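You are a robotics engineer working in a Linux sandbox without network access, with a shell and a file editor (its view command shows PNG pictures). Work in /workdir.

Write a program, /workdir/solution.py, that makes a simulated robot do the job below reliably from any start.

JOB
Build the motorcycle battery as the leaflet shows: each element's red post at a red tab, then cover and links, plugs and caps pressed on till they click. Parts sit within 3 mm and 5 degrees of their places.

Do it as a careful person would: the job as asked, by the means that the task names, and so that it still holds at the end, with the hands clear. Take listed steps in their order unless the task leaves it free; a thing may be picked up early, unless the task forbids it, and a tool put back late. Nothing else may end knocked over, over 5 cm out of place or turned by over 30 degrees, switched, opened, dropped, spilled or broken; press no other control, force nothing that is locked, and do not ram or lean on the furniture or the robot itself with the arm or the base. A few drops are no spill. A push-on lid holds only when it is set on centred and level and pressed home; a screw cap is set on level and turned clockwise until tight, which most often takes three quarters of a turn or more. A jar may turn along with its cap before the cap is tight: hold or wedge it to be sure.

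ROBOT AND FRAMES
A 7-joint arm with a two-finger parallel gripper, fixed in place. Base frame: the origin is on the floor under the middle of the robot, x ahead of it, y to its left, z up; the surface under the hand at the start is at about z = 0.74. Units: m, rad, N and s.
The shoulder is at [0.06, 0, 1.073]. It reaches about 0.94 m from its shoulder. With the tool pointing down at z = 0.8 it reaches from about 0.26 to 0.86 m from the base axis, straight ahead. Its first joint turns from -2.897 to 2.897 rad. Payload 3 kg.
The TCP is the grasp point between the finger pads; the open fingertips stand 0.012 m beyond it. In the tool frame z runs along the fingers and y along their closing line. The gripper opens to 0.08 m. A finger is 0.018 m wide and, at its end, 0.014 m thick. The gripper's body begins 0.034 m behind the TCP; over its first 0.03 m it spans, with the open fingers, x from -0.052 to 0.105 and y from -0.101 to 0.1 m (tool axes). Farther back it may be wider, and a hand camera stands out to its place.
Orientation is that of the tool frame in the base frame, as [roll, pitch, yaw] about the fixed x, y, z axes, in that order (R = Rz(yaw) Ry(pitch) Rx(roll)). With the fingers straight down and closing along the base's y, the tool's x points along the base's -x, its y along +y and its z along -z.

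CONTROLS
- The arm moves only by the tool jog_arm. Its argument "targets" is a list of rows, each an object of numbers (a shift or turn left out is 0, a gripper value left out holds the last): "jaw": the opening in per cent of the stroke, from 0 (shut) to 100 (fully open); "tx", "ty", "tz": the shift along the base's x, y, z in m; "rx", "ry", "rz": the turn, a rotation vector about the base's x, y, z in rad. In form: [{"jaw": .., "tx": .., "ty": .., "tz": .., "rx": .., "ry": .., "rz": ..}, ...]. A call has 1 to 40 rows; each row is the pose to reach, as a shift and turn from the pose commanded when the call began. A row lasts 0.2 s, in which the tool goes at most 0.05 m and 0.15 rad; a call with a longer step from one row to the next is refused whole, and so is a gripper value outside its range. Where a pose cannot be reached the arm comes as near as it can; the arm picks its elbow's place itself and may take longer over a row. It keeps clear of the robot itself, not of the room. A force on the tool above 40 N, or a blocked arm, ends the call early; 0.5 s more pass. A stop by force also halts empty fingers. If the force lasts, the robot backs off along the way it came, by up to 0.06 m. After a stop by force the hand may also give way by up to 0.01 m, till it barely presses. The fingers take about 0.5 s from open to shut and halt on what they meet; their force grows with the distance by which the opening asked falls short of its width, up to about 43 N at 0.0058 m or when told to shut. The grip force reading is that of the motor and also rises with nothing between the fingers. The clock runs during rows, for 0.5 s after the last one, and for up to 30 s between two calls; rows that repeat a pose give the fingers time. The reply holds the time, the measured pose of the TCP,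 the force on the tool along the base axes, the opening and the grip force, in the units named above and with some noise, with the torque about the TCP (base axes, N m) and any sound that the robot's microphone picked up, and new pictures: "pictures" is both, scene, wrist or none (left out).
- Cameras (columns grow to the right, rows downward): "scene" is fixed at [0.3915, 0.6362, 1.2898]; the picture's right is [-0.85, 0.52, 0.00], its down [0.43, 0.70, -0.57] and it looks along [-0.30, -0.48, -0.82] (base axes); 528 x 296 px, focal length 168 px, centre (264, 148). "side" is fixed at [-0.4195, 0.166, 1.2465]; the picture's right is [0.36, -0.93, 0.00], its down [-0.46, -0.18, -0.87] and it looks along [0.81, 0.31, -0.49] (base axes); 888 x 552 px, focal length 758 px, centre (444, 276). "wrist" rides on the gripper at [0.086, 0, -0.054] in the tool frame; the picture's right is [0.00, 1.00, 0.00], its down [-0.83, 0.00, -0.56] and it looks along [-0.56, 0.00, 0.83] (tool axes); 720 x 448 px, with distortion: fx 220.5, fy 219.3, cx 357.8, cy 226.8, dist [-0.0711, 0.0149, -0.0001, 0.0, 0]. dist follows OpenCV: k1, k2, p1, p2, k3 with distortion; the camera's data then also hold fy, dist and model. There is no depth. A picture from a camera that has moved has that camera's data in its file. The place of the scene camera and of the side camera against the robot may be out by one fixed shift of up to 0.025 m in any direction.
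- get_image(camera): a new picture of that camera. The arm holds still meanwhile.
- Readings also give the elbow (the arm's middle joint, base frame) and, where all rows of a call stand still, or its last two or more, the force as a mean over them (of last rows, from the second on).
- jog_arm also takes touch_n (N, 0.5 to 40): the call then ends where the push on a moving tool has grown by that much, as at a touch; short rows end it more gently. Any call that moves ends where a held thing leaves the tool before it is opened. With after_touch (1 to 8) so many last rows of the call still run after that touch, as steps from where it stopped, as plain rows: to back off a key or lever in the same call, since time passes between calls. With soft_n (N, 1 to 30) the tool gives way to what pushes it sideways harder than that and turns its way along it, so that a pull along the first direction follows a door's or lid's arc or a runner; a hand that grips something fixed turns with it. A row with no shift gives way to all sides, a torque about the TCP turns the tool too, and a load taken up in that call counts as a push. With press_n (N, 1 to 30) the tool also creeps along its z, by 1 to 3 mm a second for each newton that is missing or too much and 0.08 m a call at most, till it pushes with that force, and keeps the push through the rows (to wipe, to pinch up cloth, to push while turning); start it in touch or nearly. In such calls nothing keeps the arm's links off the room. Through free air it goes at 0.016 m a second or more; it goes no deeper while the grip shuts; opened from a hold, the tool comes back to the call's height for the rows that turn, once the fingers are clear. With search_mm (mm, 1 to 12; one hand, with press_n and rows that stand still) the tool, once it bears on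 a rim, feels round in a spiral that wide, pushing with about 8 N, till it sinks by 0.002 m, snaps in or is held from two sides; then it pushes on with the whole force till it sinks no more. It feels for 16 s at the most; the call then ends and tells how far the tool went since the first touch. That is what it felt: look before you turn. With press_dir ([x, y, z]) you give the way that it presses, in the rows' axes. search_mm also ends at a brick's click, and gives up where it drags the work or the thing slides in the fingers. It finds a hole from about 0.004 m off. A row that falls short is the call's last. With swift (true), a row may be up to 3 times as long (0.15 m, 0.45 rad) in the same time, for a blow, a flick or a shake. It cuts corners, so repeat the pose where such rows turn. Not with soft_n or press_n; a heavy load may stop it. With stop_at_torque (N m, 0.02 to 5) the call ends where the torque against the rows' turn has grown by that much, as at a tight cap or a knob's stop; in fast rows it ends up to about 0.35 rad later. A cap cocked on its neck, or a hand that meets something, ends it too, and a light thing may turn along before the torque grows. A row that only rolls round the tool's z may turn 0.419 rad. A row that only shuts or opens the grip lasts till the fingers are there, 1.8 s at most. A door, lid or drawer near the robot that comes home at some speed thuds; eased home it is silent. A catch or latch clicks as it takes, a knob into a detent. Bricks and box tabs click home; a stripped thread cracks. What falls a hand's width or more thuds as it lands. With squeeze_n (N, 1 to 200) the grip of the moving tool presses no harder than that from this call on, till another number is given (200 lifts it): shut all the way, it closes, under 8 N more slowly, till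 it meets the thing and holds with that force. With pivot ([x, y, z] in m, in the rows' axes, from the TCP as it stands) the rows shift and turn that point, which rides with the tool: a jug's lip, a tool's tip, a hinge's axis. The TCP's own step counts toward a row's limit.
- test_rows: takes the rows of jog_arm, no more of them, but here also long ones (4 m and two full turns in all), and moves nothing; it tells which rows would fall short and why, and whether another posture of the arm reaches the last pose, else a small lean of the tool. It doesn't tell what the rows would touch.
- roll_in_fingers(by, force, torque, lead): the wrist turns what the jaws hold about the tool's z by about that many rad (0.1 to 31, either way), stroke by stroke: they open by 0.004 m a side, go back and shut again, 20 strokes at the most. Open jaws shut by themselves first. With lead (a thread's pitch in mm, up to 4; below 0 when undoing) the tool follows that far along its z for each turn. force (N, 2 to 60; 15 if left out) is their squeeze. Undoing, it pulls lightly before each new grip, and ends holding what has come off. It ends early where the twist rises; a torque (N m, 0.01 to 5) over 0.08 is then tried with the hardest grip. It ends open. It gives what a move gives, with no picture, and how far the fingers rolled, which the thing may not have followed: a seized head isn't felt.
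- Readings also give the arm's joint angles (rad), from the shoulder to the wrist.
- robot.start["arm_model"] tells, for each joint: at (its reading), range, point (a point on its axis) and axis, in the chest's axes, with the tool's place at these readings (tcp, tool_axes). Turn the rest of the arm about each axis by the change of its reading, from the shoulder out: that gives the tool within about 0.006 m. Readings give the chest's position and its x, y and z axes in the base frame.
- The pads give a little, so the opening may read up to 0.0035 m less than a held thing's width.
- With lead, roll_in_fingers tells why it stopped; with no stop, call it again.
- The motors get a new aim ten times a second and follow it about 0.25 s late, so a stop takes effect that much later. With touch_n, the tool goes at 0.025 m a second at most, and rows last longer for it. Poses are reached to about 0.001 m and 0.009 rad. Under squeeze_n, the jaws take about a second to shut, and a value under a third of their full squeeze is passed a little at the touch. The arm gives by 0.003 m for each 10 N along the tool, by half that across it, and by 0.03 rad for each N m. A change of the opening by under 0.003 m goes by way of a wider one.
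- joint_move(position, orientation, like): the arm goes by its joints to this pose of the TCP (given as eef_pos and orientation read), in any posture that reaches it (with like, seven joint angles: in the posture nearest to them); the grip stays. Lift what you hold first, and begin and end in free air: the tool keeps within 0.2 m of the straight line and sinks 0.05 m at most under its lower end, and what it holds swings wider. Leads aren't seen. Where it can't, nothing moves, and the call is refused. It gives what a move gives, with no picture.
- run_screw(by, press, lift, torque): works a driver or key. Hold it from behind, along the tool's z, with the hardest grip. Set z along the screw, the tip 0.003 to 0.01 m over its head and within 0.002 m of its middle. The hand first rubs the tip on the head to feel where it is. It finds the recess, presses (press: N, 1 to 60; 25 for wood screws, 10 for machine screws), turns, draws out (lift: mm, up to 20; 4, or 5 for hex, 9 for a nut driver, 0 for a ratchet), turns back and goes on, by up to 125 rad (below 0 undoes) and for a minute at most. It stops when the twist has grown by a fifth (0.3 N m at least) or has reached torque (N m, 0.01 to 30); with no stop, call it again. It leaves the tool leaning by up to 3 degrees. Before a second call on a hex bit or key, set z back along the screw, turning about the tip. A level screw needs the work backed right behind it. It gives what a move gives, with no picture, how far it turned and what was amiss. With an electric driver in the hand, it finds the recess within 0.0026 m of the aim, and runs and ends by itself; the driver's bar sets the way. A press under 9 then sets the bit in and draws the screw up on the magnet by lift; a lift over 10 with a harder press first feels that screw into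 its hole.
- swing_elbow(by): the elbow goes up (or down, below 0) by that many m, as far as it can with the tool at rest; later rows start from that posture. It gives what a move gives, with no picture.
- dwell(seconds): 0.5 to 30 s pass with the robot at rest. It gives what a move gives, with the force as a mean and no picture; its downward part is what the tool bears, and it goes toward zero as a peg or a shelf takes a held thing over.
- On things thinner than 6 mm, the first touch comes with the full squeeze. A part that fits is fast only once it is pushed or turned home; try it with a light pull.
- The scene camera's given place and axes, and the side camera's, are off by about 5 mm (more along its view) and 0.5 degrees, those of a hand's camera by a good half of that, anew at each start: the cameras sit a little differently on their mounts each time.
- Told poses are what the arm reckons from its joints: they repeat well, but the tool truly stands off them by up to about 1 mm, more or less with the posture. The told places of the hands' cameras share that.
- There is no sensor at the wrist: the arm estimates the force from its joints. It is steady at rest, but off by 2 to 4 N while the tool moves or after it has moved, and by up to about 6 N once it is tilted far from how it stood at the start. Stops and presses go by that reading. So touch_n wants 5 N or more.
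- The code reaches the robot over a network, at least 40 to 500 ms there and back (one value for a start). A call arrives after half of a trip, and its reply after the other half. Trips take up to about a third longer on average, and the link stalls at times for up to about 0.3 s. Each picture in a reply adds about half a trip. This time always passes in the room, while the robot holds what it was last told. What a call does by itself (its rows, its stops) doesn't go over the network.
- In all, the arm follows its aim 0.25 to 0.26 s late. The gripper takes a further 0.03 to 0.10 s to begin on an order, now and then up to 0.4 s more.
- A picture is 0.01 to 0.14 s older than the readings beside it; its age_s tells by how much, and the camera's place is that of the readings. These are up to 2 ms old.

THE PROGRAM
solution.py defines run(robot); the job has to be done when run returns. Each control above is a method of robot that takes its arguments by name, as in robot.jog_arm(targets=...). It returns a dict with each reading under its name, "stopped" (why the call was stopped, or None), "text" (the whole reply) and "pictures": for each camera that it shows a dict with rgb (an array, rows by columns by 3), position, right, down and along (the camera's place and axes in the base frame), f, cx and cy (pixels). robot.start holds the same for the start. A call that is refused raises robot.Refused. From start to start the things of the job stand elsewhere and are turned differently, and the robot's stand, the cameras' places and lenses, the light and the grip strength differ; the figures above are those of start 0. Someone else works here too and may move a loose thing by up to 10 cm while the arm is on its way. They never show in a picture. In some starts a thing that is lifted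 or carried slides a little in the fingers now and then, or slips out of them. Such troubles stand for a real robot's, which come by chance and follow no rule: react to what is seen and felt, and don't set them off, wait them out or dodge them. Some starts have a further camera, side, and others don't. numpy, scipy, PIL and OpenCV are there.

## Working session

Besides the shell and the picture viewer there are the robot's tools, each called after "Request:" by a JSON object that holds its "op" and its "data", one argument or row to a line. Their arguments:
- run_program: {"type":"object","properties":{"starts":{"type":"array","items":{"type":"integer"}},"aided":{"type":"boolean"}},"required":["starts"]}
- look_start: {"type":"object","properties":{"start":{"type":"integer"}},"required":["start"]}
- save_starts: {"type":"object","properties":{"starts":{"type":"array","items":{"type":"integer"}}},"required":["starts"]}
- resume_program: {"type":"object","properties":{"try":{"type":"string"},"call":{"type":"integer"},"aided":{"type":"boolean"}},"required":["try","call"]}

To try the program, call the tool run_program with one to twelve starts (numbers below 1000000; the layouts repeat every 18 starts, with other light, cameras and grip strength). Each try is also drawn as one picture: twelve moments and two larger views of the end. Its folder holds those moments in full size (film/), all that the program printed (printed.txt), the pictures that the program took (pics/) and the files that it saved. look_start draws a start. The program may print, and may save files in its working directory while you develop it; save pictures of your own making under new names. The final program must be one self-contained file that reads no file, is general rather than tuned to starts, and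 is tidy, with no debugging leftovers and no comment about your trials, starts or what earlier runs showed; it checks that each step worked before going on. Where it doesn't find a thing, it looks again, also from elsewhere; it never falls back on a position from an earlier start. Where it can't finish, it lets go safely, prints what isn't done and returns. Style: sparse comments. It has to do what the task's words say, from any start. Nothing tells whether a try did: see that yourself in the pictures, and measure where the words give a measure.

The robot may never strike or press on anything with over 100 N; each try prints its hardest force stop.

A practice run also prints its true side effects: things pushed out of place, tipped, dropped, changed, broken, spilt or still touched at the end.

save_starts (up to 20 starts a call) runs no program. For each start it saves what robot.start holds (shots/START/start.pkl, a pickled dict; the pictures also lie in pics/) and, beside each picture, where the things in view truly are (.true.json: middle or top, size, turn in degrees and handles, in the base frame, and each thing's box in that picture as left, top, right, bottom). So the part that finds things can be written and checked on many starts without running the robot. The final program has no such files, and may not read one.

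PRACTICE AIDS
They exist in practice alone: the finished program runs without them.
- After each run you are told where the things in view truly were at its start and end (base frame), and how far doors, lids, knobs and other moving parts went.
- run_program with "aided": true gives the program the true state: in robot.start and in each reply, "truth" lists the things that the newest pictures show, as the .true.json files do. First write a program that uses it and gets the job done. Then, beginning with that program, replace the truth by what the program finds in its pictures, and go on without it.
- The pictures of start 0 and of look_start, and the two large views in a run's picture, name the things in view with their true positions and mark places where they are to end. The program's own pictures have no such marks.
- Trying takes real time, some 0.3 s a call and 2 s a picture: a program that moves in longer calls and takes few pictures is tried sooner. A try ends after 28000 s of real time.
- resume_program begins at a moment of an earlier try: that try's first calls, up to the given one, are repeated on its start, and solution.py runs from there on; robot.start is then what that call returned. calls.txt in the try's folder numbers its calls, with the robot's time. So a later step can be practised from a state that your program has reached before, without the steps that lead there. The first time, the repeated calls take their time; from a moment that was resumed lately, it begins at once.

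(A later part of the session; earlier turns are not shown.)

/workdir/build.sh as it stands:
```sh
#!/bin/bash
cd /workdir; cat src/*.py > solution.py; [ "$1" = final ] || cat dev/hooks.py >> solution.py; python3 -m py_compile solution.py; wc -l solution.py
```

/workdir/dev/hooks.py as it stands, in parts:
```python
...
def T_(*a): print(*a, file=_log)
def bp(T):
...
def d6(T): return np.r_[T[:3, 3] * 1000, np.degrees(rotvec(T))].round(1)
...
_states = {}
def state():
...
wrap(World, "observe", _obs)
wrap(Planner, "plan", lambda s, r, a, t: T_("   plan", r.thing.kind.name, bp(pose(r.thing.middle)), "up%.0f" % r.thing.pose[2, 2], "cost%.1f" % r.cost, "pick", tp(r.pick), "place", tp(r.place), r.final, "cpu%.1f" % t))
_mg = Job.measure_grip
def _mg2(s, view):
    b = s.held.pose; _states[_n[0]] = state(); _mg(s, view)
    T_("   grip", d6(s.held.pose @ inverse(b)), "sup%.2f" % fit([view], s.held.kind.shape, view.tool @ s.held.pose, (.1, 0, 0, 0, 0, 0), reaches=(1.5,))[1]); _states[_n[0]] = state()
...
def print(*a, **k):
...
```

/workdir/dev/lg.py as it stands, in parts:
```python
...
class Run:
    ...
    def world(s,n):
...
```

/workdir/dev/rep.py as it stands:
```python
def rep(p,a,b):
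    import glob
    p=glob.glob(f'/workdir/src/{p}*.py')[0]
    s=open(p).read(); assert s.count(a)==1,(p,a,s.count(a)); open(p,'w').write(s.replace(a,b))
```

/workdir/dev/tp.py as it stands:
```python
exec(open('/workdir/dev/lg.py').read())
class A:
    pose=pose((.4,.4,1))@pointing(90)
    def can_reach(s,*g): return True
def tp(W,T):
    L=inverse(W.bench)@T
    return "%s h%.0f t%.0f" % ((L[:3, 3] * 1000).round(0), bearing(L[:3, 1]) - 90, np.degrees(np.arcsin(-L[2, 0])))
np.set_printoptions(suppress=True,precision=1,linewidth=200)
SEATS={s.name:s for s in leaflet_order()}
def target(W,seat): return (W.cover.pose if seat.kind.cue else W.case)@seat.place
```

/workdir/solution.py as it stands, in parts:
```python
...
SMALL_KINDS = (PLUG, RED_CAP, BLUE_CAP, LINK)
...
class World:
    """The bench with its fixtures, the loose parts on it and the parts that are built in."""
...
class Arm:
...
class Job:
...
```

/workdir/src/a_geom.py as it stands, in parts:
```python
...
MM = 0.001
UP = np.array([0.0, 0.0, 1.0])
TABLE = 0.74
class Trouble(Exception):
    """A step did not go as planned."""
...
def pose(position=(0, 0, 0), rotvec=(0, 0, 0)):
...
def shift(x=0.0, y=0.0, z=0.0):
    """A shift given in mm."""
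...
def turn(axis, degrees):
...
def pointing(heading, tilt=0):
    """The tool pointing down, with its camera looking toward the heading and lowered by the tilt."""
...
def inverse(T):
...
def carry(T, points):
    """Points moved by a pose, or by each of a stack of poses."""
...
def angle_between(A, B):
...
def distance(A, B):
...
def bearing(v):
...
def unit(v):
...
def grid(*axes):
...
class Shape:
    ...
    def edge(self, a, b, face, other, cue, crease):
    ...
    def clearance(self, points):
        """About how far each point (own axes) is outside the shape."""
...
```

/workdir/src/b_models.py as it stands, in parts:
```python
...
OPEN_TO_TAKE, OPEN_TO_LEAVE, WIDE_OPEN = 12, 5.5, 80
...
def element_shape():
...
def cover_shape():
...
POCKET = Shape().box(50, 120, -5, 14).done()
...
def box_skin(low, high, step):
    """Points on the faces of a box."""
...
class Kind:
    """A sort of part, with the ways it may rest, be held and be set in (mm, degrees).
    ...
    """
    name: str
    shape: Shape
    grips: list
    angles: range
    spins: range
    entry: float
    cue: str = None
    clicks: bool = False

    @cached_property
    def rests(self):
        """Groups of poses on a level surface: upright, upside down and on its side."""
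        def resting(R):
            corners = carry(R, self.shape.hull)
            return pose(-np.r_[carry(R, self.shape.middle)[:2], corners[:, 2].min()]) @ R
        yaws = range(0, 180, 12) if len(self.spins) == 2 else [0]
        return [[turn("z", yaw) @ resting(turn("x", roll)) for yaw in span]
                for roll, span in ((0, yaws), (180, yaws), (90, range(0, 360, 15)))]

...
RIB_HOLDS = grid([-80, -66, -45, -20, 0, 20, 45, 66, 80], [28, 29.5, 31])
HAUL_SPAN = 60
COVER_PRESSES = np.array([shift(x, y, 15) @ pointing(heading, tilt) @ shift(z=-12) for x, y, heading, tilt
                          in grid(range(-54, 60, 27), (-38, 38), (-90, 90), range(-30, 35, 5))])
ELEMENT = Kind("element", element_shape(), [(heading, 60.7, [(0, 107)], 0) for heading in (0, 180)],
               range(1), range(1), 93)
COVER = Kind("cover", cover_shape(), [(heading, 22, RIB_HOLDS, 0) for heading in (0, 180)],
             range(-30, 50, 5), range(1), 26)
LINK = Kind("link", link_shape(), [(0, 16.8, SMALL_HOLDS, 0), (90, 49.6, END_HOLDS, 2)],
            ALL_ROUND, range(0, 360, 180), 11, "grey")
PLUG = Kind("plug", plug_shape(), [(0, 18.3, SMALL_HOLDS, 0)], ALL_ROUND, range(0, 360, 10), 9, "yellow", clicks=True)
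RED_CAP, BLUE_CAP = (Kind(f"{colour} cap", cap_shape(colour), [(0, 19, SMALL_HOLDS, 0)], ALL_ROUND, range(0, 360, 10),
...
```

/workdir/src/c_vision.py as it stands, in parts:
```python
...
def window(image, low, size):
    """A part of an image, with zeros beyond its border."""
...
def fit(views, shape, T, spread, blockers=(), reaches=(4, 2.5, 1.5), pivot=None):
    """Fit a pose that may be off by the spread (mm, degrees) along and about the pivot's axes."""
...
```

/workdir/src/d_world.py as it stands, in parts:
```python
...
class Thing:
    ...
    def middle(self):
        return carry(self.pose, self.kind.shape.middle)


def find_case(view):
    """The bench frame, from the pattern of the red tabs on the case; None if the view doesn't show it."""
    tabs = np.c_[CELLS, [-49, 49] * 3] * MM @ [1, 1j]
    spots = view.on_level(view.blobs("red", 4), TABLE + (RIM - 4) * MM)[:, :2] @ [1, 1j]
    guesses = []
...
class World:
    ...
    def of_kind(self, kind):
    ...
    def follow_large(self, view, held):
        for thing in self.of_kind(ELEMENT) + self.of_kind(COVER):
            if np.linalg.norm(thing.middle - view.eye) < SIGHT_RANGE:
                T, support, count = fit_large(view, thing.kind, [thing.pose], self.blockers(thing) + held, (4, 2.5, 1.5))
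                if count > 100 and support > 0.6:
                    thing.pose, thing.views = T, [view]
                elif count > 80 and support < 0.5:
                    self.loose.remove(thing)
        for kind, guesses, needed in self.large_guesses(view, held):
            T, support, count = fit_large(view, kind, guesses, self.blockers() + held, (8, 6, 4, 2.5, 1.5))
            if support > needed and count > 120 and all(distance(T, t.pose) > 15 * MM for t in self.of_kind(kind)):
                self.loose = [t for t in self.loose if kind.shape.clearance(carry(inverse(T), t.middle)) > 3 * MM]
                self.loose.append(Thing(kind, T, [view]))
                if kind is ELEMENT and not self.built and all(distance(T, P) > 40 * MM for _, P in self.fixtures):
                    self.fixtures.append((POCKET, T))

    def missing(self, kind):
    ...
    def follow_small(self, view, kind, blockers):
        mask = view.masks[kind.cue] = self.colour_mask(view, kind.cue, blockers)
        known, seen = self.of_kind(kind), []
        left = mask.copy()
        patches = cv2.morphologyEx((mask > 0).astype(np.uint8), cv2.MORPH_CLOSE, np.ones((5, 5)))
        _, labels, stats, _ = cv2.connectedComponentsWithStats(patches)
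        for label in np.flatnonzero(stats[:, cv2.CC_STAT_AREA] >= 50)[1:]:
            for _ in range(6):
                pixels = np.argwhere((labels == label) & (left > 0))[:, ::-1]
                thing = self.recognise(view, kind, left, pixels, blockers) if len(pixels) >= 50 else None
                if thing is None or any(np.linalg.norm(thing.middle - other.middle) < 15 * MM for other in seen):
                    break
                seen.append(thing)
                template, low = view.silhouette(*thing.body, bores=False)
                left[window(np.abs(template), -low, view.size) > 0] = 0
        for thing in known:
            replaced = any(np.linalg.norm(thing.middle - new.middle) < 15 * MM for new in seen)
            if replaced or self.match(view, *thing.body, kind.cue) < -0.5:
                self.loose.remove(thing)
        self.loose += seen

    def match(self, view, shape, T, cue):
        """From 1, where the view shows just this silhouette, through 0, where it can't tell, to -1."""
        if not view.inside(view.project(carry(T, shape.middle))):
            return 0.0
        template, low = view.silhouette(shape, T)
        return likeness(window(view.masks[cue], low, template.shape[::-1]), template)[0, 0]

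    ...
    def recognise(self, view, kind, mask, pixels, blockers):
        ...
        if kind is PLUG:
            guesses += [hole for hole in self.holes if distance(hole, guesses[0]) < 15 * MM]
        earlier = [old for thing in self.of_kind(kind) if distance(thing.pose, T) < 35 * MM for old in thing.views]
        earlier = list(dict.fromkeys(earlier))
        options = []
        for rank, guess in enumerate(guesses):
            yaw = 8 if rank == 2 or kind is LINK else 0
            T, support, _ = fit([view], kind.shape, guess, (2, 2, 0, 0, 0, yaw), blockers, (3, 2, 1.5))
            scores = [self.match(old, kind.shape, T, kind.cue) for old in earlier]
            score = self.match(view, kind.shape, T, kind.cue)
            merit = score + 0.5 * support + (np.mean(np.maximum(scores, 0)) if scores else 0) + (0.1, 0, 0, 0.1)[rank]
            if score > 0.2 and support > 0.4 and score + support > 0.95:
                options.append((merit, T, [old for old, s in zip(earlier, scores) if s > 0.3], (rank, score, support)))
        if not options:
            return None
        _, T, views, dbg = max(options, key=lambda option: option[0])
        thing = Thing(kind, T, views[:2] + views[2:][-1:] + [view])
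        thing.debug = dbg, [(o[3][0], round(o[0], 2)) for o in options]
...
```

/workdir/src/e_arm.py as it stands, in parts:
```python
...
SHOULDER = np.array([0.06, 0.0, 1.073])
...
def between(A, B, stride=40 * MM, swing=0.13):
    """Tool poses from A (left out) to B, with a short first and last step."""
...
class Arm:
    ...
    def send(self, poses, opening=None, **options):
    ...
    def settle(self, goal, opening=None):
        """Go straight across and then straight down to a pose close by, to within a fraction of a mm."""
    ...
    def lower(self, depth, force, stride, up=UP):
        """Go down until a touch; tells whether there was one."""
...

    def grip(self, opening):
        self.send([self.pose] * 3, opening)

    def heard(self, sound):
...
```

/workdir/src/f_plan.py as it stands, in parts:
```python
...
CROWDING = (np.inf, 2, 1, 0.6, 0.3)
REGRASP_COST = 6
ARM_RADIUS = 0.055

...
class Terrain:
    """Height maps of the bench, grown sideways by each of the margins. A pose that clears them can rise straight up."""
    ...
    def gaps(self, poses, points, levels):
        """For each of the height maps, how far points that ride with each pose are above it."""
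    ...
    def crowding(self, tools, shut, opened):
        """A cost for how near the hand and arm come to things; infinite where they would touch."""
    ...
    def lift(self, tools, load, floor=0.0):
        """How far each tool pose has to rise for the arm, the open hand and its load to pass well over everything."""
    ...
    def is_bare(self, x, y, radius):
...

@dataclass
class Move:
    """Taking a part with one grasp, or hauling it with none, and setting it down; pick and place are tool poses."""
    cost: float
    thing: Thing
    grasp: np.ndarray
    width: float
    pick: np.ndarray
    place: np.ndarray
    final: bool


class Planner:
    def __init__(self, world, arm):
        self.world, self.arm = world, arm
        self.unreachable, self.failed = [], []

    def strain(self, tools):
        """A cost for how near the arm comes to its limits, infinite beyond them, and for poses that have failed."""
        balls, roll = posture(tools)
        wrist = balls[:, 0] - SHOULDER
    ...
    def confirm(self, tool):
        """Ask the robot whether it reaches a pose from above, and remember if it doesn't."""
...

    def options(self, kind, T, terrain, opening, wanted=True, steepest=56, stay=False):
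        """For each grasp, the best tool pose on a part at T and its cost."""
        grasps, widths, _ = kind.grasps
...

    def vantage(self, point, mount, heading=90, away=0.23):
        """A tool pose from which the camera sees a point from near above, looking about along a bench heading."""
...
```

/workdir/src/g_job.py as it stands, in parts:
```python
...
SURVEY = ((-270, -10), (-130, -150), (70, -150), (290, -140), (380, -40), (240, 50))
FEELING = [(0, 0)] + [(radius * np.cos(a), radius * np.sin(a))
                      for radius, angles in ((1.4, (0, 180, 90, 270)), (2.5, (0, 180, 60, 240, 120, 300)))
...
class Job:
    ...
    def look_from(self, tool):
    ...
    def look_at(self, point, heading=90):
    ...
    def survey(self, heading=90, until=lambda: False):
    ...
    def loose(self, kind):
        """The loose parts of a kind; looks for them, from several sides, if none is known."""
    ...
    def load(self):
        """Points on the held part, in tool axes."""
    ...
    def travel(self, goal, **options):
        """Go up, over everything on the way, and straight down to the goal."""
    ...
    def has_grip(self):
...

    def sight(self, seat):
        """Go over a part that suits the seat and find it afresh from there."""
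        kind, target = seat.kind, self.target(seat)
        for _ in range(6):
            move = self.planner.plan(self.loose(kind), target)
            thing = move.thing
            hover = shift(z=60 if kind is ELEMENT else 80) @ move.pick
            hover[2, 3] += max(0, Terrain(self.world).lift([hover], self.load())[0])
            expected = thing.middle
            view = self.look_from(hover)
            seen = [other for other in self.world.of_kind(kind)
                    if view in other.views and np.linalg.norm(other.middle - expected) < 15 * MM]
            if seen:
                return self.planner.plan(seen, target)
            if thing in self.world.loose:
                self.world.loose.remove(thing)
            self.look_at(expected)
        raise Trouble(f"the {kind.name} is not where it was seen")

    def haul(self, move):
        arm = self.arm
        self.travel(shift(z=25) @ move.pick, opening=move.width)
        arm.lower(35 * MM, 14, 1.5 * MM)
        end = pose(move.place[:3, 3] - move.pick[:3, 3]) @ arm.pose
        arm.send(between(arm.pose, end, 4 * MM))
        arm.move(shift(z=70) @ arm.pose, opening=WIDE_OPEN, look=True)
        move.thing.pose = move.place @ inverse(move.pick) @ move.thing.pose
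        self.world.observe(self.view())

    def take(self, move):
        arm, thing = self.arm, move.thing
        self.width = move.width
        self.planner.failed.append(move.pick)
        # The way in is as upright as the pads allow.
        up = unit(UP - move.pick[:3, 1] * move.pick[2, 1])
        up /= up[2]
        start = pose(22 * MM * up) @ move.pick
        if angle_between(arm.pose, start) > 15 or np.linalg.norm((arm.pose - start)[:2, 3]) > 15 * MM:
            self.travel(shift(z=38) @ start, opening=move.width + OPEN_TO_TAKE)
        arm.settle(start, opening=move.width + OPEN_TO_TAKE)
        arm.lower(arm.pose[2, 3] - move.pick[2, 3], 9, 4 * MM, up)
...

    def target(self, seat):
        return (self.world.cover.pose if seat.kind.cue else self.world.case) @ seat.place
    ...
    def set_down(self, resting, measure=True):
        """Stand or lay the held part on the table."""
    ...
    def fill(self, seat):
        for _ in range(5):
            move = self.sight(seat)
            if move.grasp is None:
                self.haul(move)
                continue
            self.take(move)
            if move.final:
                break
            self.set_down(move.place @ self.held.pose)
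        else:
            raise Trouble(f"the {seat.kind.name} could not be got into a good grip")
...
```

```bash
cd /workdir && cat > /tmp/e3.py <<'EOF'
exec(open('/workdir/dev/rep.py').read())
s=open('src/f_plan.py').read()
a=s.index('@dataclass\nclass Move'); b=s.index('class Planner')
s=s[:a]+'''@dataclass
class Move:
    """One step of a part toward its seat; pick and place are tool poses.

    The way is "seat", "stopover" (to be grasped anew), "hang" (a fallen element, lifted by its posts), "haul" (drawn
    along under the fingertips) or "pinch" (taken anyhow, to get it into the open).
    """
    cost: float
    way: str
    thing: Thing
    width: float
    pick: np.ndarray
    place: np.ndarray


'''+s[b:]
a=s.index('    def options'); b=s.index('    def vantage')
s=s[:a]+'''    def effort(self, tools, terrain, shut, opened):
        cost = (np.degrees(np.arccos(np.clip(-tools[:, 2, 2], -1, 1))) / 22) ** 2 + self.strain(tools)
        usable = np.isfinite(cost)
        if usable.any():
            cost[usable] += terrain.crowding(tools[usable], shut, opened)
        return cost

    def options(self, kind, T, terrain, opening, wanted=True, steepest=56, stay=False):
        """For each grasp, the best tool pose on a part at T and its cost."""
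        grasps, widths, _ = kind.grasps
        tools = (T @ np.array([turn("z", spin) for spin in kind.spins]))[None] @ grasps[:, None]
        level = np.abs(tools[..., 2, 1]) < (0.09 if kind.cue else 0.6)
        usable = (-tools[..., 2, 2] > np.cos(np.radians(steepest))) & level & np.reshape(wanted, (-1, 1))
        cost = np.full(usable.shape, np.inf)
        for width in set(widths):
            chosen = usable & (widths == width)[:, None]
            cost[chosen] = self.effort(tools[chosen], terrain, width, width + opening)
        if stay:
            cost += 0.1 * (3 - np.sum(tools[..., :3, :3] * self.arm.pose[:3, :3], (-2, -1)))
        best = np.arange(len(cost)), cost.argmin(1)
        return cost[best], tools[best]

    def bare_spots(self, terrain, inset):
        """A few free places on the table, at a distance from its front edge."""
        y = self.world.front_edge + inset
        bare = [x for x in range(-360, 400, 20) if terrain.is_bare(x, y, 38)]
        return [self.world.bench @ shift(x, y) for x in bare[::max(1, len(bare) // 5)]]

    def detours(self, things, terrains, seating):
        """For each small part, the best move to a stopover from which a new grasp gets it further."""
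        kind, everything = things[0].kind, Terrain(self.world)
        grasps, widths, holding = kind.grasps
        upright, lying = kind.rests[0][::4], kind.rests[2][::2]
        rows = [(30, upright), (60, lying)] + [(inset, upright) for inset in (80, 140) if kind is LINK]
        leavings, retaking = [], []
        for inset, rests in rows:
            for spot, rest in itertools.product(self.bare_spots(everything, inset), rests):
                leavings.append(self.options(kind, spot @ rest, everything, OPEN_TO_TAKE))
                retaking.append(leavings[-1][0])
                # A link that is let go on one long edge drops onto its base.
                for roll in (-25, 25) if kind is LINK and rests is upright else ():
                    tipped = spot @ rest @ shift(z=3.6) @ turn("x", roll)
                    cost, tools = self.options(kind, tipped, everything, OPEN_TO_TAKE)
                    leavings.append((cost + 1, tools))
                    retaking.append(retaking[-1])
        if not leavings:
            return
        leaving, retaking = np.array([cost for cost, _ in leavings]) + holding + REGRASP_COST, np.array(retaking)
        rest_of_way = holding + seating
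        for _ in range(3):
            onward = np.min(retaking + rest_of_way, 1, keepdims=True)
            rest_of_way = np.minimum(rest_of_way, np.min(leaving + onward, 0))
        for thing, terrain in zip(things, terrains):
            taking, picks = self.options(kind, thing.pose, terrain, OPEN_TO_TAKE, stay=True)
            total = taking + leaving + onward
            s, g = np.unravel_index(total.argmin(), total.shape)
            yield Move(total[s, g], "stopover", thing, widths[g], picks[g], leavings[s][1][g])

    def hangs(self, things, terrains, seating):
        for thing, terrain in zip(things, terrains):
            taking, picks = self.options(ELEMENT, thing.pose, terrain, OPEN_TO_TAKE, stay=True)
            g = np.argmin(taking + ELEMENT.grasps[2])
            yield Move(taking[g] + seating.min() + 2 * REGRASP_COST, "hang", thing, ELEMENT.grasps[1][g], picks[g], None)

    def hauls(self, things, terrains, seating):
        """Moves that draw a large part to where it is easier to take; at a cost, it may push small parts ahead."""
        for thing, terrain in zip(things, terrains):
            kind = thing.kind
            spots = [carry(thing.pose, point * MM) for point, normal in kind.flats if (thing.pose[2, :3] @ normal) > 0.9]
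            presses = np.array([pose(spot) @ pointing(heading, tilt) @ shift(-9 * np.sign(tilt), 0, -12) for spot in spots
                                for heading, tilt in grid(range(0, 360, 15), range(-40, 45, 5))]).reshape(-1, 4, 4)
            cost = self.effort(presses, terrain, 0, 0)
            if not np.isfinite(cost).any():
                continue
            press, inward = presses[cost.argmin()], unit((SHOULDER - thing.middle) * [1, 1, 0])
            skin = box_skin(kind.shape.hull.min(0) / MM, kind.shape.hull.max(0) / MM, 8) * MM
            small = [other for other in self.world.loose if other.kind.cue]
            for ground, extra in ((terrain, 0), (Terrain(self.world, thing, *small), 60)):
                for swing in range(-75, 90, 15) if kind is COVER else range(-180, 180, 30):
                    way = carry(turn("z", swing), inward)
                    steps = np.array([pose(way * far * MM) for far in range(10, 110, 10)])
                    gap, = ground.gaps(steps @ thing.pose, skin, ground.heights[1:2])
                    free = (gap.min(1) > -4 * MM) & np.isfinite(self.effort(steps @ press, ground, 0, 0))
                    for step in steps[1:np.cumprod(free).sum()][::-3]:
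                        taking = self.options(kind, step @ thing.pose, terrain, OPEN_TO_TAKE)[0] + kind.grasps[2]
                        onward = min(np.min(taking + seating * (kind is COVER) if kind is COVER else taking + 20),
                                     60 - 100 * step[:3, 3] @ inward)
                        yield Move(onward + REGRASP_COST + extra * (0.3 + np.linalg.norm(step[:3, 3]) * 3), "haul", thing,
                                   0, press, step @ press)

    def pinches(self, things, terrains):
        """Moves that take a small part from any side, which turns it in the fingers, and put it on a bare spot."""
        spots = [spot for inset in (60, 140) for spot in self.bare_spots(Terrain(self.world), inset)]
        for thing, terrain in zip(things, terrains) if spots else ():
            hull = carry(thing.pose, thing.kind.shape.hull) - thing.middle
            for heading in range(0, 360, 15):
                along, across, _ = carry(turn("z", -heading), hull).T
                width, reach = 4 * np.ceil(np.ptp(across) / MM / 4), np.ptp(along) / MM / 4
                base = pose(thing.middle + UP * hull[:, 2].min()) @ turn("z", heading)
                picks = np.array([base @ shift(x, 0, z + 9 * np.sin(np.radians(abs(tilt)))) @ pointing(0, tilt)
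                                  @ shift(z=-12) for x, z, tilt in grid((0, -reach, reach), (2, 5), range(-45, 50, 5))])
                cost = self.effort(picks, terrain, width, width + OPEN_TO_TAKE) + np.repeat((0, 3, 3), len(picks) // 3)
                pick = picks[cost.argmin()]
                places = np.array([spot @ turn("z", yaw) @ inverse(base) @ pick
                                   for spot in spots for yaw in range(0, 360, 45)])
                leaving = self.effort(places, terrain, width, width + OPEN_TO_TAKE)
                yield Move(LAST_RESORT + cost.min() + leaving.min(), "pinch", thing, width, pick, places[leaving.argmin()])

    def cheapest(self, things, seat):
        """The best move toward the seat for any of the things."""
        kind = things[0].kind
        _, widths, holding = kind.grasps
        seating, places = self.options(kind, seat, Terrain(self.world), OPEN_TO_LEAVE, steepest=kind.lean)
        terrains = [Terrain(self.world, thing) for thing in things]
        moves = []
        for thing, terrain in zip(things, terrains):
            taking, picks = self.options(kind, thing.pose, terrain, OPEN_TO_TAKE, np.isfinite(seating), stay=True)
            total = taking + holding + seating
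            g = total.argmin()
            moves.append(Move(total[g], "seat", thing, widths[g], picks[g], places[g]))
        if min(move.cost for move in moves) > seating.min() + REGRASP_COST + 3:
            moves += {COVER: self.hauls, ELEMENT: self.hangs}.get(kind, self.detours)(things, terrains, seating)
        if min(move.cost for move in moves) > LAST_RESORT and np.isfinite(seating.min()) and kind is not COVER:
            moves += self.hauls(things, terrains, seating) if kind is ELEMENT else self.pinches(things, terrains)
        return min(moves, key=lambda move: move.cost)

    def plan(self, things, seat):
        """The best move that the arm can reach, if there is one."""
        for _ in range(10):
            move = self.cheapest(things, seat)
            if not np.isfinite(move.cost):
                break
            if self.confirm(move.pick) and (move.place is None or self.confirm(move.place)):
                return move
        return None

    def free_pocket(self, grip):
        """A rest pose in the rack, or else on the table, for an element that has this pose in the hand."""
        terrain = Terrain(self.world)
        pockets = [T for shape, T in self.world.fixtures if shape is POCKET and all(
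            np.linalg.norm((thing.middle - T[:3, 3])[:2]) > 60 * MM for thing in self.world.loose)]
        rests = np.array([T @ turn("z", yaw) for T in pockets + self.bare_spots(terrain, 70) for yaw in (0, 180)])
        cost = self.effort(rests.reshape(-1, 4, 4) @ inverse(grip), terrain, 61, 73)
        cost[2 * len(pockets):] += 10
        if not np.isfinite(cost).any():
            raise Trouble("there is no place to stand the element")
        return rests[cost.argmin()]

'''+s[b:]
s=s.replace('REGRASP_COST = 6\n','REGRASP_COST, LAST_RESORT = 6, 45\n')
open('src/f_plan.py','w').write(s)

s=open('src/b_models.py').read()
a=s.index('HAUL_SPAN = 60'); b=s.index('LINK = Kind(')
s=s[:a]+'''ELEMENT = Kind("element", element_shape(), [(heading, 60.7, [(0, 107)], 0) for heading in (0, 180)],
               range(-135, 140, 5), range(1), 93, lean=6,
               flats=[(point, point * [1, 0, 0] / 11.5) for point in grid((-11.5, 11.5), [0], [42])])
COVER = Kind("cover", cover_shape(), [(heading, 22, RIB_HOLDS, 0) for heading in (0, 180)],
             range(-30, 50, 5), range(1), 26, lean=50,
             flats=[(point, UP) for point in grid(range(-92, 100, 46), (-42, 42), [15])])
'''+s[b:]
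s=s.replace('''    clicks: bool = False
''','''    clicks: bool = False
    lean: float = 31
    flats: list = ()
''').replace('''a cost.
    """
    name''','''a cost.
    The tool may lean so far when it sets the part in; flats are points, with their normals, to press on.
    """
    name''')
open('src/b_models.py','w').write(s)
EOF
python3 /tmp/e3.py; cat > /tmp/p1.py <<'EOF'
exec(open('/workdir/dev/tp.py').read())
g,w,h=ELEMENT.grasps; ang=np.degrees(np.arccos(-g[:,2,2])); print(sorted(zip(ang.round().tolist(),h.round(1).tolist()))[::4])
for name,sn,n in (('013_start11','link 4-5',999),('013_start4','link 2-3',999),('013_start16','element 6',999),('013_start6','cover',999),('013_start4','cover',125),('013_start12','cover',140),('013_start8','cover',125)):
    R=Run(name); W=R.world(n); P=Planner(W,A()); seat=SEATS[sn]
    for th in W.of_kind(seat.kind):
      for i in range(4):
        t=time.time(); m=P.cheapest([th],target(W,seat))
        print(name[4:],d6(inverse(W.bench)@m.thing.pose),'%.1f'%m.cost,m.way,m.width,tp(W,m.pick),m.place is None or tp(W,m.place),'%.1fs'%(time.time()-t))
        if m.way in ('seat','hang') or not np.isfinite(m.cost): break
        m.thing.pose=m.place@inverse(m.pick)@m.thing.pose
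        if m.way=='stopover' and .85<m.thing.pose[2,2]<.95: m.thing.pose=pose(np.r_[m.thing.pose[:2,3],TABLE])@turn('z',bearing(m.thing.pose[:3,0]))
EOF
python3 /tmp/p1.py
```

```text
[(0.0, 0.7), (5.0, 0.3), (10.0, 0.2), (15.0, 0.2), (20.0, 0.1), (25.0, 0.1), (30.0, 0.0), (35.0, 0.0), (40.0, 0.1), (45.0, 0.4), (50.0, 0.3), (55.0, 0.4), (60.0, 0.5), (65.0, 0.6), (70.0, 0.6), (75.0, 0.6), (80.0, 0.6), (85.0, 0.7), (90.0, 1.0), (95.0, 0.7), (100.0, 0.6), (105.0, 0.6), (115.0, 0.6)]
start11 [  -5.4 -191.2    8.4   37.3  104.5  104.5] 16.9 stopover 49.6 [   1. -183.   16.] h51 t-30 [ 318. -208.   16.] h54 t35 2.1s
start11 [ 320. -206.    0.    0.    0.  144.] 1.0 seat 16.8 [ 320. -206.   24.] h-216 t0 [ 34. -25. 140.] h-180 t0 0.2s
start4 [429.5 -77.8   0.    0.    0.  159.7] 22.3 stopover 49.6 [427. -85.  16.] h-110 t-50 [-200. -206.   21.] h-174 t-25 2.1s
start4 [-200. -206.    0.    0.    0.   96.] 0.9 seat 16.8 [-200. -206.   24.] h-264 t0 [-33. -26. 139.] h-180 t0 0.2s
start4 [168.  -95.3   0.    0.    0.   42.3] 55.7 pinch 44.0 [170. -89.  17.] h75 t30 [-360. -169.   17.] h90 t30 2.5s
start4 [-360.  -176.     0.     0.    -0.    57.1] 1.2 seat 16.8 [-360. -176.   25.] h57 t0 [-33. -26. 139.] h-180 t0 0.2s
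start4 [ 146.2 -105.6    0.    -0.    -0.  -168.9] 7.5 seat 49.6 [145. -98.  16.] h-259 t5 [-33. -33. 130.] h-90 t5 0.2s
start16 [-213.2   55.3   33.3   -4.9   91.7   -5.4] inf seat 60.7 [-106.   55.   30.] h-0 t32 [ 83.   0. 119.] h-180 t-60 0.3s
start6 [368.3 119.4   0.    0.    0.   -9. ] 50.6 haul 0 [271.  94.  30.] h75 t30 [224.   6.  30.] h75 t30 0.7s
start6 [321.2  31.1   0.   -0.    0.   -9. ] 8.8 seat 22 [256.  41.  29.] h-189 t-10 [-66.  -0. 129.] h-180 t-10 0.2s
start4 [274.9  80.7   0.    0.    0.   -0.1] 41.1 haul 0 [189.  42.  28.] h-150 t-10 [184.  -8.  28.] h-150 t-10 0.5s
start4 [269.7  31.    0.   -0.    0.   -0.1] 8.1 seat 22 [204.  31.  28.] h-180 t0 [-66.  -0. 127.] h-180 t0 0.2s
start12 [252.7  82.8   0.    0.    0.    1.2] 11.1 haul 0 [170.  39.  28.] h-180 t-5 [163. -21.  28.] h-180 t-5 0.5s
start12 [246.   23.2   0.    0.   -0.    1.2] 5.4 seat 22 [180.  22.  28.] h-179 t0 [-66.   0. 127.] h-180 t0 0.2s
start8 [276.3 164.6   0.    0.    0.  -32.9] 42.5 haul 0 [217. 158.  29.] h60 t20 [191.  93.  29.] h60 t20 0.5s
start8 [250.   99.7  -0.    0.   -0.  -32.9] 5.9 seat 22 [195. 136.  28.] h-213 t0 [-66.  -0. 127.] h-180 t0 0.2s
```

```bash
cd /workdir && cat > /tmp/e4.py <<'EOF'
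exec(open('/workdir/dev/rep.py').read())
rep('b_','''[(heading, 60.7, [(0, 107)], 0) for heading in (0, 180)],
               range(-135, 140, 5), range(1), 93, lean=6,''','''[(heading, 60.7, POST_HOLDS, 0) for heading in (0, 180)],
               range(-130, 140, 10), range(1), 93, lean=3,''')
rep('b_','ELEMENT = Kind(','POST_HOLDS = [(0, 107), (-4, 103), (4, 103)]\nELEMENT = Kind(')
rep('f_','''            small = [other for other in self.world.loose if other.kind.cue]
''','''            small = [other for other in self.world.loose if other.kind.cue]
            rest_of_way = kind.grasps[2] + (seating if kind is COVER else 20)
''')
rep('f_','''                    steps = np.array([pose(way * far * MM) for far in range(10, 110, 10)])
                    gap, = ground.gaps(steps @ thing.pose, skin, ground.heights[1:2])
                    free = (gap.min(1) > -4 * MM) & np.isfinite(self.effort(steps @ press, ground, 0, 0))
                    for step in steps[1:np.cumprod(free).sum()][::-3]:
                        taking = self.options(kind, step @ thing.pose, terrain, OPEN_TO_TAKE)[0] + kind.grasps[2]
                        onward = min(np.min(taking + seating * (kind is COVER) if kind is COVER else taking + 20),
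                                     60 - 100 * step[:3, 3] @ inward)
                        yield Move(onward + REGRASP_COST + extra * (0.3 + np.linalg.norm(step[:3, 3]) * 3), "haul", thing,
                                   0, press, step @ press)
''','''                    steps = np.array([pose(way * far * MM) for far in range(0, 110, 10)])
                    gap = next(ground.gaps(steps @ thing.pose, skin, ground.heights[1:2])).min(1)
                    free = (gap > np.clip(gap[0], -10 * MM, 0) - 2 * MM) & np.isfinite(self.effort(steps @ press, ground, 0, 0))
                    for step in steps[2:np.cumprod(free).sum()][::-3]:
                        taking = self.options(kind, step @ thing.pose, terrain, OPEN_TO_TAKE)[0]
                        onward = min(np.min(taking + rest_of_way), 70 - 100 * step[:3, 3] @ inward)
                        pushing = extra * (1 + 10 * np.linalg.norm(step[:3, 3]))
                        yield Move(onward + REGRASP_COST + pushing, "haul", thing, 0, press, step @ press)
''')
rep('f_','thing, *small), 60))','thing, *small), 18))')
rep('e_','''    def grip(self, opening):
        self.send([self.pose] * 3, opening)
''','''    def grip(self, opening, **options):
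        self.send([self.pose] * 3, opening, **options)
''')
s=open('src/g_job.py').read()
a=s.index('    def sight(self'); b=s.index('    def target(self')
s=s[:a]+'''    def sight(self, seat):
        """Go over a part that suits the seat and find it afresh from there; gives the move to make with it."""
        kind, target = seat.kind, self.target(seat)
        headings = iter((90, 20, 160))
        for _ in range(8):
            move = self.planner.plan(self.loose(kind), target)
            if move is None:
                heading = next(headings, None)
                if heading is None:
                    break
                self.survey(heading)
                for thing in self.world.of_kind(kind):
                    self.look_at(thing.middle, heading)
                continue
            hover = shift(z=60 if kind is ELEMENT else 80) @ move.pick
            hover[2, 3] += max(0, Terrain(self.world).lift([hover], self.load())[0])
            expected = move.thing.middle
            view = self.look_from(hover)
            seen = [other for other in self.world.of_kind(kind)
                    if view in other.views and np.linalg.norm(other.middle - expected) < 15 * MM]
            if not seen:
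                if move.thing in self.world.loose:
                    self.world.loose.remove(move.thing)
                view = self.look_at(expected)
                seen = [other for other in self.world.of_kind(kind)
                        if view in other.views and np.linalg.norm(other.middle - expected) < 5 * MM]
            move = seen and self.planner.plan(seen, target)
            if move:
                return move
        raise Trouble(f"no way was found to take the {kind.name}")

    def haul(self, move):
        arm = self.arm
        self.travel(shift(z=25) @ move.pick, opening=move.width)
        if arm.lower(31 * MM, 10, 1.5 * MM):
            end = pose(move.place[:3, 3] - move.pick[:3, 3]) @ arm.pose
            arm.send([arm.pose] * 3 + between(arm.pose, end, 4 * MM), press_dir=[0, 0, -1],
                     press_n=14 if move.thing.kind is COVER else 24)
            move.thing.pose = pose((arm.pose - move.pick)[:3, 3] * [1, 1, 0]) @ move.thing.pose
        arm.send([shift(z=15) @ arm.pose])
        self.look_at(move.thing.middle)

    def take(self, move):
        arm, thing = self.arm, move.thing
        self.planner.failed.append(move.pick)
        # The way in is as upright as the pads allow.
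        up = unit(UP - move.pick[:3, 1] * move.pick[2, 1])
        up /= up[2]
        start = pose(22 * MM * up) @ move.pick
        if angle_between(arm.pose, start) > 15 or np.linalg.norm((arm.pose - start)[:2, 3]) > 15 * MM:
            self.travel(shift(z=38) @ start, opening=move.width + OPEN_TO_TAKE)
        arm.settle(start, opening=move.width + OPEN_TO_TAKE)
        arm.lower(arm.pose[2, 3] - move.pick[2, 3], 9, 4 * MM, up)
        if arm.pose[2, 3] - move.pick[2, 3] > 3 * MM:
            raise Trouble(f"the fingers met something on the way down to the {thing.kind.name}")
        arm.grip(0, squeeze_n=LOOSE_GRIP if move.way == "hang" else FULL_GRIP)
        self.width = max(arm.width / MM, 7) if move.way == "pinch" else move.width
        if not self.has_grip():
            arm.grip(move.width + OPEN_TO_TAKE)
            raise Trouble(f"the fingers didn't close on the {thing.kind.name} as they should")
        self.planner.failed.pop()
        self.world.loose.remove(thing)
        self.held, self.origin = Thing(thing.kind, inverse(move.pick) @ thing.pose), thing.pose

    def measure_grip(self, view, tips=(0,)):
        """Find how the part sits in the fingers, where it may have slid or tipped."""
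        shape, pivot = self.held.kind.shape, view.tool
        expected = pivot @ self.held.pose
        spread = (1.5, 0.5, 1.5, 0.5, 2, 0.5 if len(self.held.kind.spins) < 3 else 0)
        best = fit([view], shape, expected, spread, pivot=pivot)
        for x, z, tip in np.vstack([grid((0, -4, 4), (0, 4, 8), (0, -8, 8)), grid([0], (0, 4), tips)]):
            if best[1] < 0.6:
                guess = pivot @ shift(x, 0, z) @ turn("y", tip) @ self.held.pose
                best = max(best, fit([view], shape, guess, spread, pivot=pivot, reaches=(6, 4, 2.5, 1.5)),
                           key=lambda result: result[1] - angle_between(result[0], expected) / 50 / len(tips))
        if best[1] < 0.35 or not self.has_grip():
            raise Trouble(f"the {self.held.kind.name} is not in the fingers as it should be")
        self.held.pose = inverse(pivot) @ best[0]

    def stand_up(self):
        """Let a fallen element swing down from a loose grip on its posts, and stand it in the rack."""
        arm, held = self.arm, self.held
        heading = bearing(arm.pose[:3, 1]) - 90
        lag = 25 * np.sign(held.pose[:3, 2] @ arm.pose[:3, :3].T @ pointing(heading)[:3, 0])
        top = pose(np.r_[arm.pose[:2, 3], TABLE + 0.27])
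        arm.move(pose(UP * (top - arm.pose)[2, 3]) @ arm.pose, stride=15 * MM)
        # Friction keeps it from hanging straight, so the hand leans past it once.
        arm.move(top @ pointing(heading, lag), top @ pointing(heading))
        arm.grip(0, squeeze_n=FULL_GRIP, pictures="wrist")
        held.pose = inverse(shift(z=105) @ pointing(0 if held.pose[1, 1] > 0 else 180))
        self.measure_grip(self.view(), range(-64, 70, 8))
        self.origin = self.planner.free_pocket(held.pose)
        self.set_down(self.origin)

'''+s[b:]
s=s.replace('''            if move.grasp is None:
                self.haul(move)
                continue
            self.take(move)
            if move.final:
                break
            self.set_down(move.place @ self.held.pose)
''','''            if move.way == "haul":
                self.haul(move)
                continue
            self.take(move)
            if move.way == "seat":
                break
            if move.way == "hang":
                self.stand_up()
            else:
                self.set_down(move.place @ self.held.pose, measure=move.way == "stopover")
''').replace('''        for _ in range(5):
            move = self.sight(seat)''','''        for _ in range(7):
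            move = self.sight(seat)''')
s=s.replace('FEELING = ','LOOSE_GRIP, FULL_GRIP = 14, 200\nFEELING = ',1)
open('src/g_job.py','w').write(s)
rep('d_','''            if replaced or self.match(view, *thing.body, kind.cue) < -0.5:
                self.loose.remove(thing)
        self.loose += seen
''','''            if replaced or self.match(view, *thing.body, left) < -0.4:
                self.loose.remove(thing)
        self.loose = [old for old in self.loose if not (old.kind.cue and any(old.overlaps(new) for new in seen))] + seen
''')
rep('d_','''    def match(self, view, shape, T, cue):''','''    def match(self, view, shape, T, mask):''')
rep('d_','window(view.masks[cue], low,','window(mask, low,')
rep('d_','self.match(old, kind.shape, T, kind.cue)','self.match(old, kind.shape, T, old.masks[kind.cue])')
rep('d_','self.match(view, kind.shape, T, kind.cue)','self.match(view, kind.shape, T, view.masks[kind.cue])')
rep('d_','''        return carry(self.pose, self.kind.shape.middle)
''','''        return carry(self.pose, self.kind.shape.middle)

    def overlaps(self, other):
        if np.linalg.norm(self.middle - other.middle) > self.kind.shape.radius + other.kind.shape.radius:
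            return False
        return other.kind.shape.clearance(carry(inverse(other.pose) @ self.pose, self.kind.shape.points)).min() < -4 * MM
''')
h=open('dev/hooks.py').read()
h=h.replace('lambda s, r, a, t: T_("   plan", r.thing','lambda s, r, a, t: T_("   plan none") if r is None else T_("   plan", r.thing').replace('tp(r.place), r.final','r.place is None or tp(r.place), r.way')
h=h.replace('def _mg2(s, view):','def _mg2(s, view, *a):').replace('_mg(s, view)','_mg(s, view, *a)')
open('dev/hooks.py','w').write(h)
EOF
python3 /tmp/e4.py; sed -i "s/,('013_start12','cover',140),('013_start8','cover',125)//; s/('013_start11','link 4-5',999),('013_start4','link 2-3',999),//" /tmp/p1.py; python3 /tmp/p1.py
```

```text
[(0.0, 0.7), (10.0, 0.2), (20.0, 0.1), (30.0, 0.0), (40.0, 0.1), (50.0, 0.3), (60.0, 0.5), (70.0, 0.6), (80.0, 0.0), (80.0, 0.2), (80.0, 0.6), (90.0, 0.6), (90.0, 0.6), (90.0, 1.0), (100.0, 0.0), (100.0, 0.2), (100.0, 0.6), (110.0, 0.3), (110.0, 0.6)]
start16 [-213.2   55.3   33.3   -4.9   91.7   -5.4] inf seat 60.7 [-106.   55.   30.] h-0 t32 [ 83.   0. 119.] h-180 t-60 0.4s
start6 [368.3 119.4   0.    0.    0.   -9. ] 50.6 haul 0 [271.  94.  30.] h75 t30 [224.   6.  30.] h75 t30 0.9s
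start6 [321.2  31.1   0.   -0.    0.   -9. ] 8.8 seat 22 [256.  41.  29.] h-189 t-10 [-66.  -0. 129.] h-180 t-10 0.2s
start4 [274.9  80.7   0.    0.    0.   -0.1] 41.1 haul 0 [189.  42.  28.] h-150 t-10 [184.  -8.  28.] h-150 t-10 0.7s
start4 [269.7  31.    0.   -0.    0.   -0.1] 8.1 seat 22 [204.  31.  28.] h-180 t0 [-66.  -0. 127.] h-180 t0 0.2s
```

```bash
cd /workdir && cat > /tmp/p2.py <<'EOF'
exec(open('/workdir/dev/tp.py').read())
R=Run('013_start16'); W=R.world(999); P=Planner(W,A()); thing=W.of_kind(ELEMENT)[0]; terrain=Terrain(W,thing); kind=ELEMENT
print([(d6(inverse(W.bench)@T)) for s,T in W.fixtures])
spots = [carry(thing.pose, point * MM) for point, normal in kind.flats if (thing.pose[2, :3] @ normal) > 0.9]
print(spots)
presses = np.array([pose(spot) @ pointing(heading, tilt) @ shift(-9 * np.sign(tilt), 0, -12) for spot in spots for heading, tilt in grid(range(0, 360, 15), range(-40, 45, 5))]).reshape(-1, 4, 4)
cost=P.effort(presses,terrain,0,0); print(cost.min(),tp(W,presses[cost.argmin()]))
skin = box_skin(kind.shape.hull.min(0) / MM, kind.shape.hull.max(0) / MM, 8) * MM
for a in range(0,360,60):
    steps=np.array([pose(carry(turn('z',a),W.bench[:3,0])*f*MM) for f in range(0,110,10)])
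    print(a,next(terrain.gaps(steps @ thing.pose, skin, terrain.heights[1:2])).min(1)*1000)
EOF
python3 /tmp/p2.py
```

```text
[array([ 0., -0.,  0.,  0.,  0., -0.]), array([ 0., -0.,  0.,  0.,  0., -0.]), array([ 0., -0.,  0.,  0.,  0., -0.]), array([-33.9, 168.3,   0. ,   0. ,   0. ,   2.5]), array([ 125.2, -136.1,    0. ,    0. ,    0. ,   -0.1]), array([-200.5,  -75. ,    5. ,    0. ,    0. ,   -0.1]), array([-270.4,  -74.8,    5. ,    0. ,    0. ,   -0.3]), array([-275.5,   56.2,    3.7,    0.3,    2.5,   -0.9]), array([-339.1,   55.1,    5. ,    0. ,    0. ,   -0.4]), array([-200.1,   54.8,    5. ,    0. ,    0. ,   -0. ]), array([-339.3,  -74.2,    4.4,   -0.1,   -0.8,   -0.1])]
[array([0.5, 0.6, 0.8])]
0.4699040310089195 [-165.   58.   57.] h-165 t-15
0 [ -88.   -88.  -105.4 -105.  -104.7 -105.6 -105.4 -104.9 -104.7 -104.9 -104.6]
60 [-88.  -86.2 -85.5 -84.5 -83.6 -82.7  -3.7   1.4  -0.6 -14.8 -28.9]
120 [-88.   -9.   -8.1  -3.7  -3.   -2.1  -1.5  -0.8  -6.  -20.8 -35.3]
180 [-88.   -9.9  -5.7  -5.9  -6.1  -6.6  -6.8  -7.1  -7.3  -7.3  -7.3]
240 [-88.  -10.8 -11.6  -5.4  -5.7  -5.7  -5.9  -6.1  -6.1  -6.4  -6.6]
300 [ -88.   -88.9  -89.8 -108.1 -109.  -109.6 -110.3 -111.7 -112.7 -112.5 -109.2]
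```

```bash
cd /workdir && cat > /tmp/e5.py <<'EOF'
exec(open('/workdir/dev/rep.py').read())
rep('f_','''            skin = box_skin(kind.shape.hull.min(0) / MM, kind.shape.hull.max(0) / MM, 8) * MM
''','''            skin, ridge = np.vstack([kind.shape.hull, kind.shape.points[::2]]), (2 if kind is COVER else 9) * MM
''')
rep('f_','range(0, 110, 10)])','range(10, 110, 10)])')
rep('f_','''(gap > np.clip(gap[0], -10 * MM, 0) - 2 * MM) &''','''(gap > -ridge) &''')
rep('f_','steps[2:np.cumprod','steps[1:np.cumprod')
rep('d_','''                    thing.pose, thing.views = T, [view]
''','''                    thing.pose, thing.views = T, [view]
                    self.note_pocket(thing)
''')
rep('d_','''                if kind is ELEMENT and not self.built and all(distance(T, P) > 40 * MM for _, P in self.fixtures):
                    self.fixtures.append((POCKET, T))
''','''                self.note_pocket(self.loose[-1])

    def note_pocket(self, thing):
        """An element that stands level, just above the table, shows where a pocket of the rack is."""
        T = thing.pose
        if thing.kind is ELEMENT and T[2, 2] > 0.9999 and abs(T[2, 3] - TABLE - 5 * MM) < MM:
            others = [(shape, P) for shape, P in self.fixtures if shape is not POCKET or distance(T, P) > 30 * MM]
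            self.fixtures = others + [(POCKET, T)]
''')
EOF
python3 /tmp/e5.py; python3 /tmp/p1.py | tail -n +2
```

```text
start16 [-213.2   55.3   33.3   -4.9   91.7   -5.4] 28.5 haul 0 [-165.   58.   57.] h-165 t-15 [-201.  -36.   57.] h-165 t-15 0.4s
start16 [-248.8  -38.1   33.3   -4.9   91.7   -5.4] 14.5 hang 60.7 [-146.  -38.   34.] h-0 t18 True 0.2s
start6 [368.3 119.4   0.    0.    0.   -9. ] 50.6 haul 0 [271.  94.  30.] h75 t30 [224.   6.  30.] h75 t30 0.9s
start6 [321.2  31.1   0.   -0.    0.   -9. ] 8.8 seat 22 [256.  41.  29.] h-189 t-10 [-66.  -0. 129.] h-180 t-10 0.2s
start4 [274.9  80.7   0.    0.    0.   -0.1] 41.1 haul 0 [189.  42.  28.] h-150 t-10 [184.  -8.  28.] h-150 t-10 0.7s
start4 [269.7  31.    0.   -0.    0.   -0.1] 8.1 seat 22 [204.  31.  28.] h-180 t0 [-66.  -0. 127.] h-180 t0 0.2s
```

```bash
cd /workdir && cat >> dev/hooks.py <<'EOF'

if RES:
    def _resumed(s):
        _, st = pickle.load(open("/workdir/runs/%s/log.pkl" % RES.split(":")[0], "rb"))
        st = st[max(k for k in st if k <= int(RES.split(":")[1]))]
        K = {k.name: k for k in (ELEMENT, COVER) + SMALL_KINDS}
        W = s.world = World.__new__(World); s.mount, s.gain = st["mount"], st["gain"]
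        W.bench, W.case, W.front_edge, W.holes, W.tape = st["bench"], st["case"], st["edge"], st["holes"], st["tape"]
        W.fixtures = [(globals()[k], T) for k, T in st["fix"]]; W.loose = [Thing(K[k], T) for k, T in st["loose"]]; W.built = [Thing(K[k], T) for k, T in st["built"]]
        W.cover = next((t for t in W.built if t.kind is COVER), None); s.planner = Planner(W, s.arm)
        s.arm.clicked = sum(t.kind.clicks for t in W.built); _states[0] = state()
    Job.get_bearings = _resumed
    _fill = Job.fill; _sv = Job.survey
    def _survey(s, *a, **k):
        if a or k: _sv(s, *a, **k)
    Job.survey = _survey
    def _fill2(s, seat):
        if len(s.filled) < len(s.world.built): s.filled[seat] = True
        else: _fill(s, seat)
    Job.fill = _fill2
if LAST:
    _lo = leaflet_order
    leaflet_order = lambda: _lo()[:LAST]
if DROP:
    import random as _random
    _move = Arm.move; _rng = _random.Random()
    _dropped = []
    def _move2(s, *goals, **k):
        J = _J[0]; h = J.held
        if h is not None and re.search(DROPKIND, h.kind.name) and _dropped.count(len(J.world.built)) < 1 and "stride" not in k and _rng.random() < DROP:
            way = between(s.pose, goals[0], 5 * MM); T = _rng.choice(way)
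            _move(s, T); _dropped.append(len(J.world.built))
            s.send([s.pose] * 4, min(80, J.width + 12)); s.send([shift(z=30) @ s.pose], 0)
            T_("!! DEV DROP", h.kind.name, "from", bp(T @ h.pose)); raise Trouble("dev drop")
        _move(s, *goals, **k)
    Arm.move = _move2
EOF
cat > build.sh <<'EOF'
#!/bin/bash
# RES=013_start16:140 (resume state), DROP=0.3 DROPKIND=link (practice drops), LAST=7 (only the first seats)
cd /workdir; cat src/*.py > solution.py
[ "$1" = final ] || { echo "RES='$RES'; DROP=${DROP:-0}; DROPKIND='${DROPKIND:-.}'; LAST=${LAST:-0}" >> solution.py; cat dev/hooks.py >> solution.py; }
python3 -m py_compile solution.py; wc -l solution.py
EOF
RES=013_start16:148 LAST=7 ./build.sh; tail -3 runs/013_start16/calls.txt
```

```text
1812 solution.py
146 270.6 s jog_arm
147 272.6 s test_rows
148 274.2 s jog_arm
```

Request:
{"op": "resume_program", "data": {
  "try": "013_start16",
  "call": 148,
  "aided": true
}}

```text
start 16: the program ran to its end; ended at 436 s after 81 calls; force stops 0; side effects: none; picture: runs/014_start16/film.png
truly, at the start (base frame, m): cell element middle [0.269, 0.636, 0.801], turned -45.0 degrees; cell element middle [0.318, 0.587, 0.801], turned -45.0 degrees; cell element middle [0.368, 0.537, 0.801], turned -45.0 degrees; cell element middle [0.361, 0.728, 0.801], turned -45.0 degrees; cell element middle [0.41, 0.679, 0.801], turned -45.0 degrees; cell element middle [0.46, 0.629, 0.801], turned -45.0 degrees; motorcycle battery cover middle [0.884, 0.288, 0.753], turned -22.0 degrees; cell link middle [0.638, 0.278, 0.751], turned -142.0 degrees; cell link middle [0.72, 0.352, 0.751], turned -38.0 degrees; cell link middle [0.708, 0.23, 0.751], turned 65.0 degrees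; cell link middle [0.771, 0.168, 0.751], turned -81.0 degrees; cell link middle [0.816, 0.065, 0.751], turned 21.0 degrees; push-in vent plug middle [0.393, 0.363, 0.753], turned 48.0 degrees; push-in vent plug middle [0.535, 0.324, 0.753], turned -28.0 degrees; push-in vent plug middle [0.679, 0.334, 0.753], turned 12.0 degrees; push-in vent plug middle [0.554, 0.19, 0.753], turned 7.0 degrees
truly, at the end (base frame, m): cell element middle [0.55, 0.462, 0.808], turned -45.0 degrees; cell element middle [0.504, 0.508, 0.808], turned -45.0 degrees; cell element middle [0.597, 0.416, 0.808], turned -45.0 degrees; cell element middle [0.574, 0.436, 0.808], turned 135.0 degrees; cell element middle [0.527, 0.484, 0.808], turned 136.0 degrees; cell element middle [0.621, 0.391, 0.808], turned 135.0 degrees; motorcycle battery cover middle [0.562, 0.45, 0.852], turned -45.0 degrees; cell link middle [0.638, 0.278, 0.751], turned -142.0 degrees; cell link middle [0.72, 0.352, 0.751], turned -38.0 degrees; cell link middle [0.708, 0.23, 0.751], turned 65.0 degrees; cell link middle [0.771, 0.168, 0.751], turned -81.0 degrees; cell link middle [0.816, 0.065, 0.751], turned 21.0 degrees; push-in vent plug middle [0.393, 0.363, 0.753], turned 48.0 degrees; push-in vent plug middle [0.535, 0.324, 0.753], turned -28.0 degrees; push-in vent plug middle [0.679, 0.334, 0.753], turned 12.0 degrees; push-in vent plug middle [0.554, 0.19, 0.753], turned 7.0 degrees
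element 6: the arm stopped short: stopped in row 11: the held thing left the tool; the commanded pose is now the measured one
the battery is built
calls 81 real 310 s cpu 18 mem 270
```

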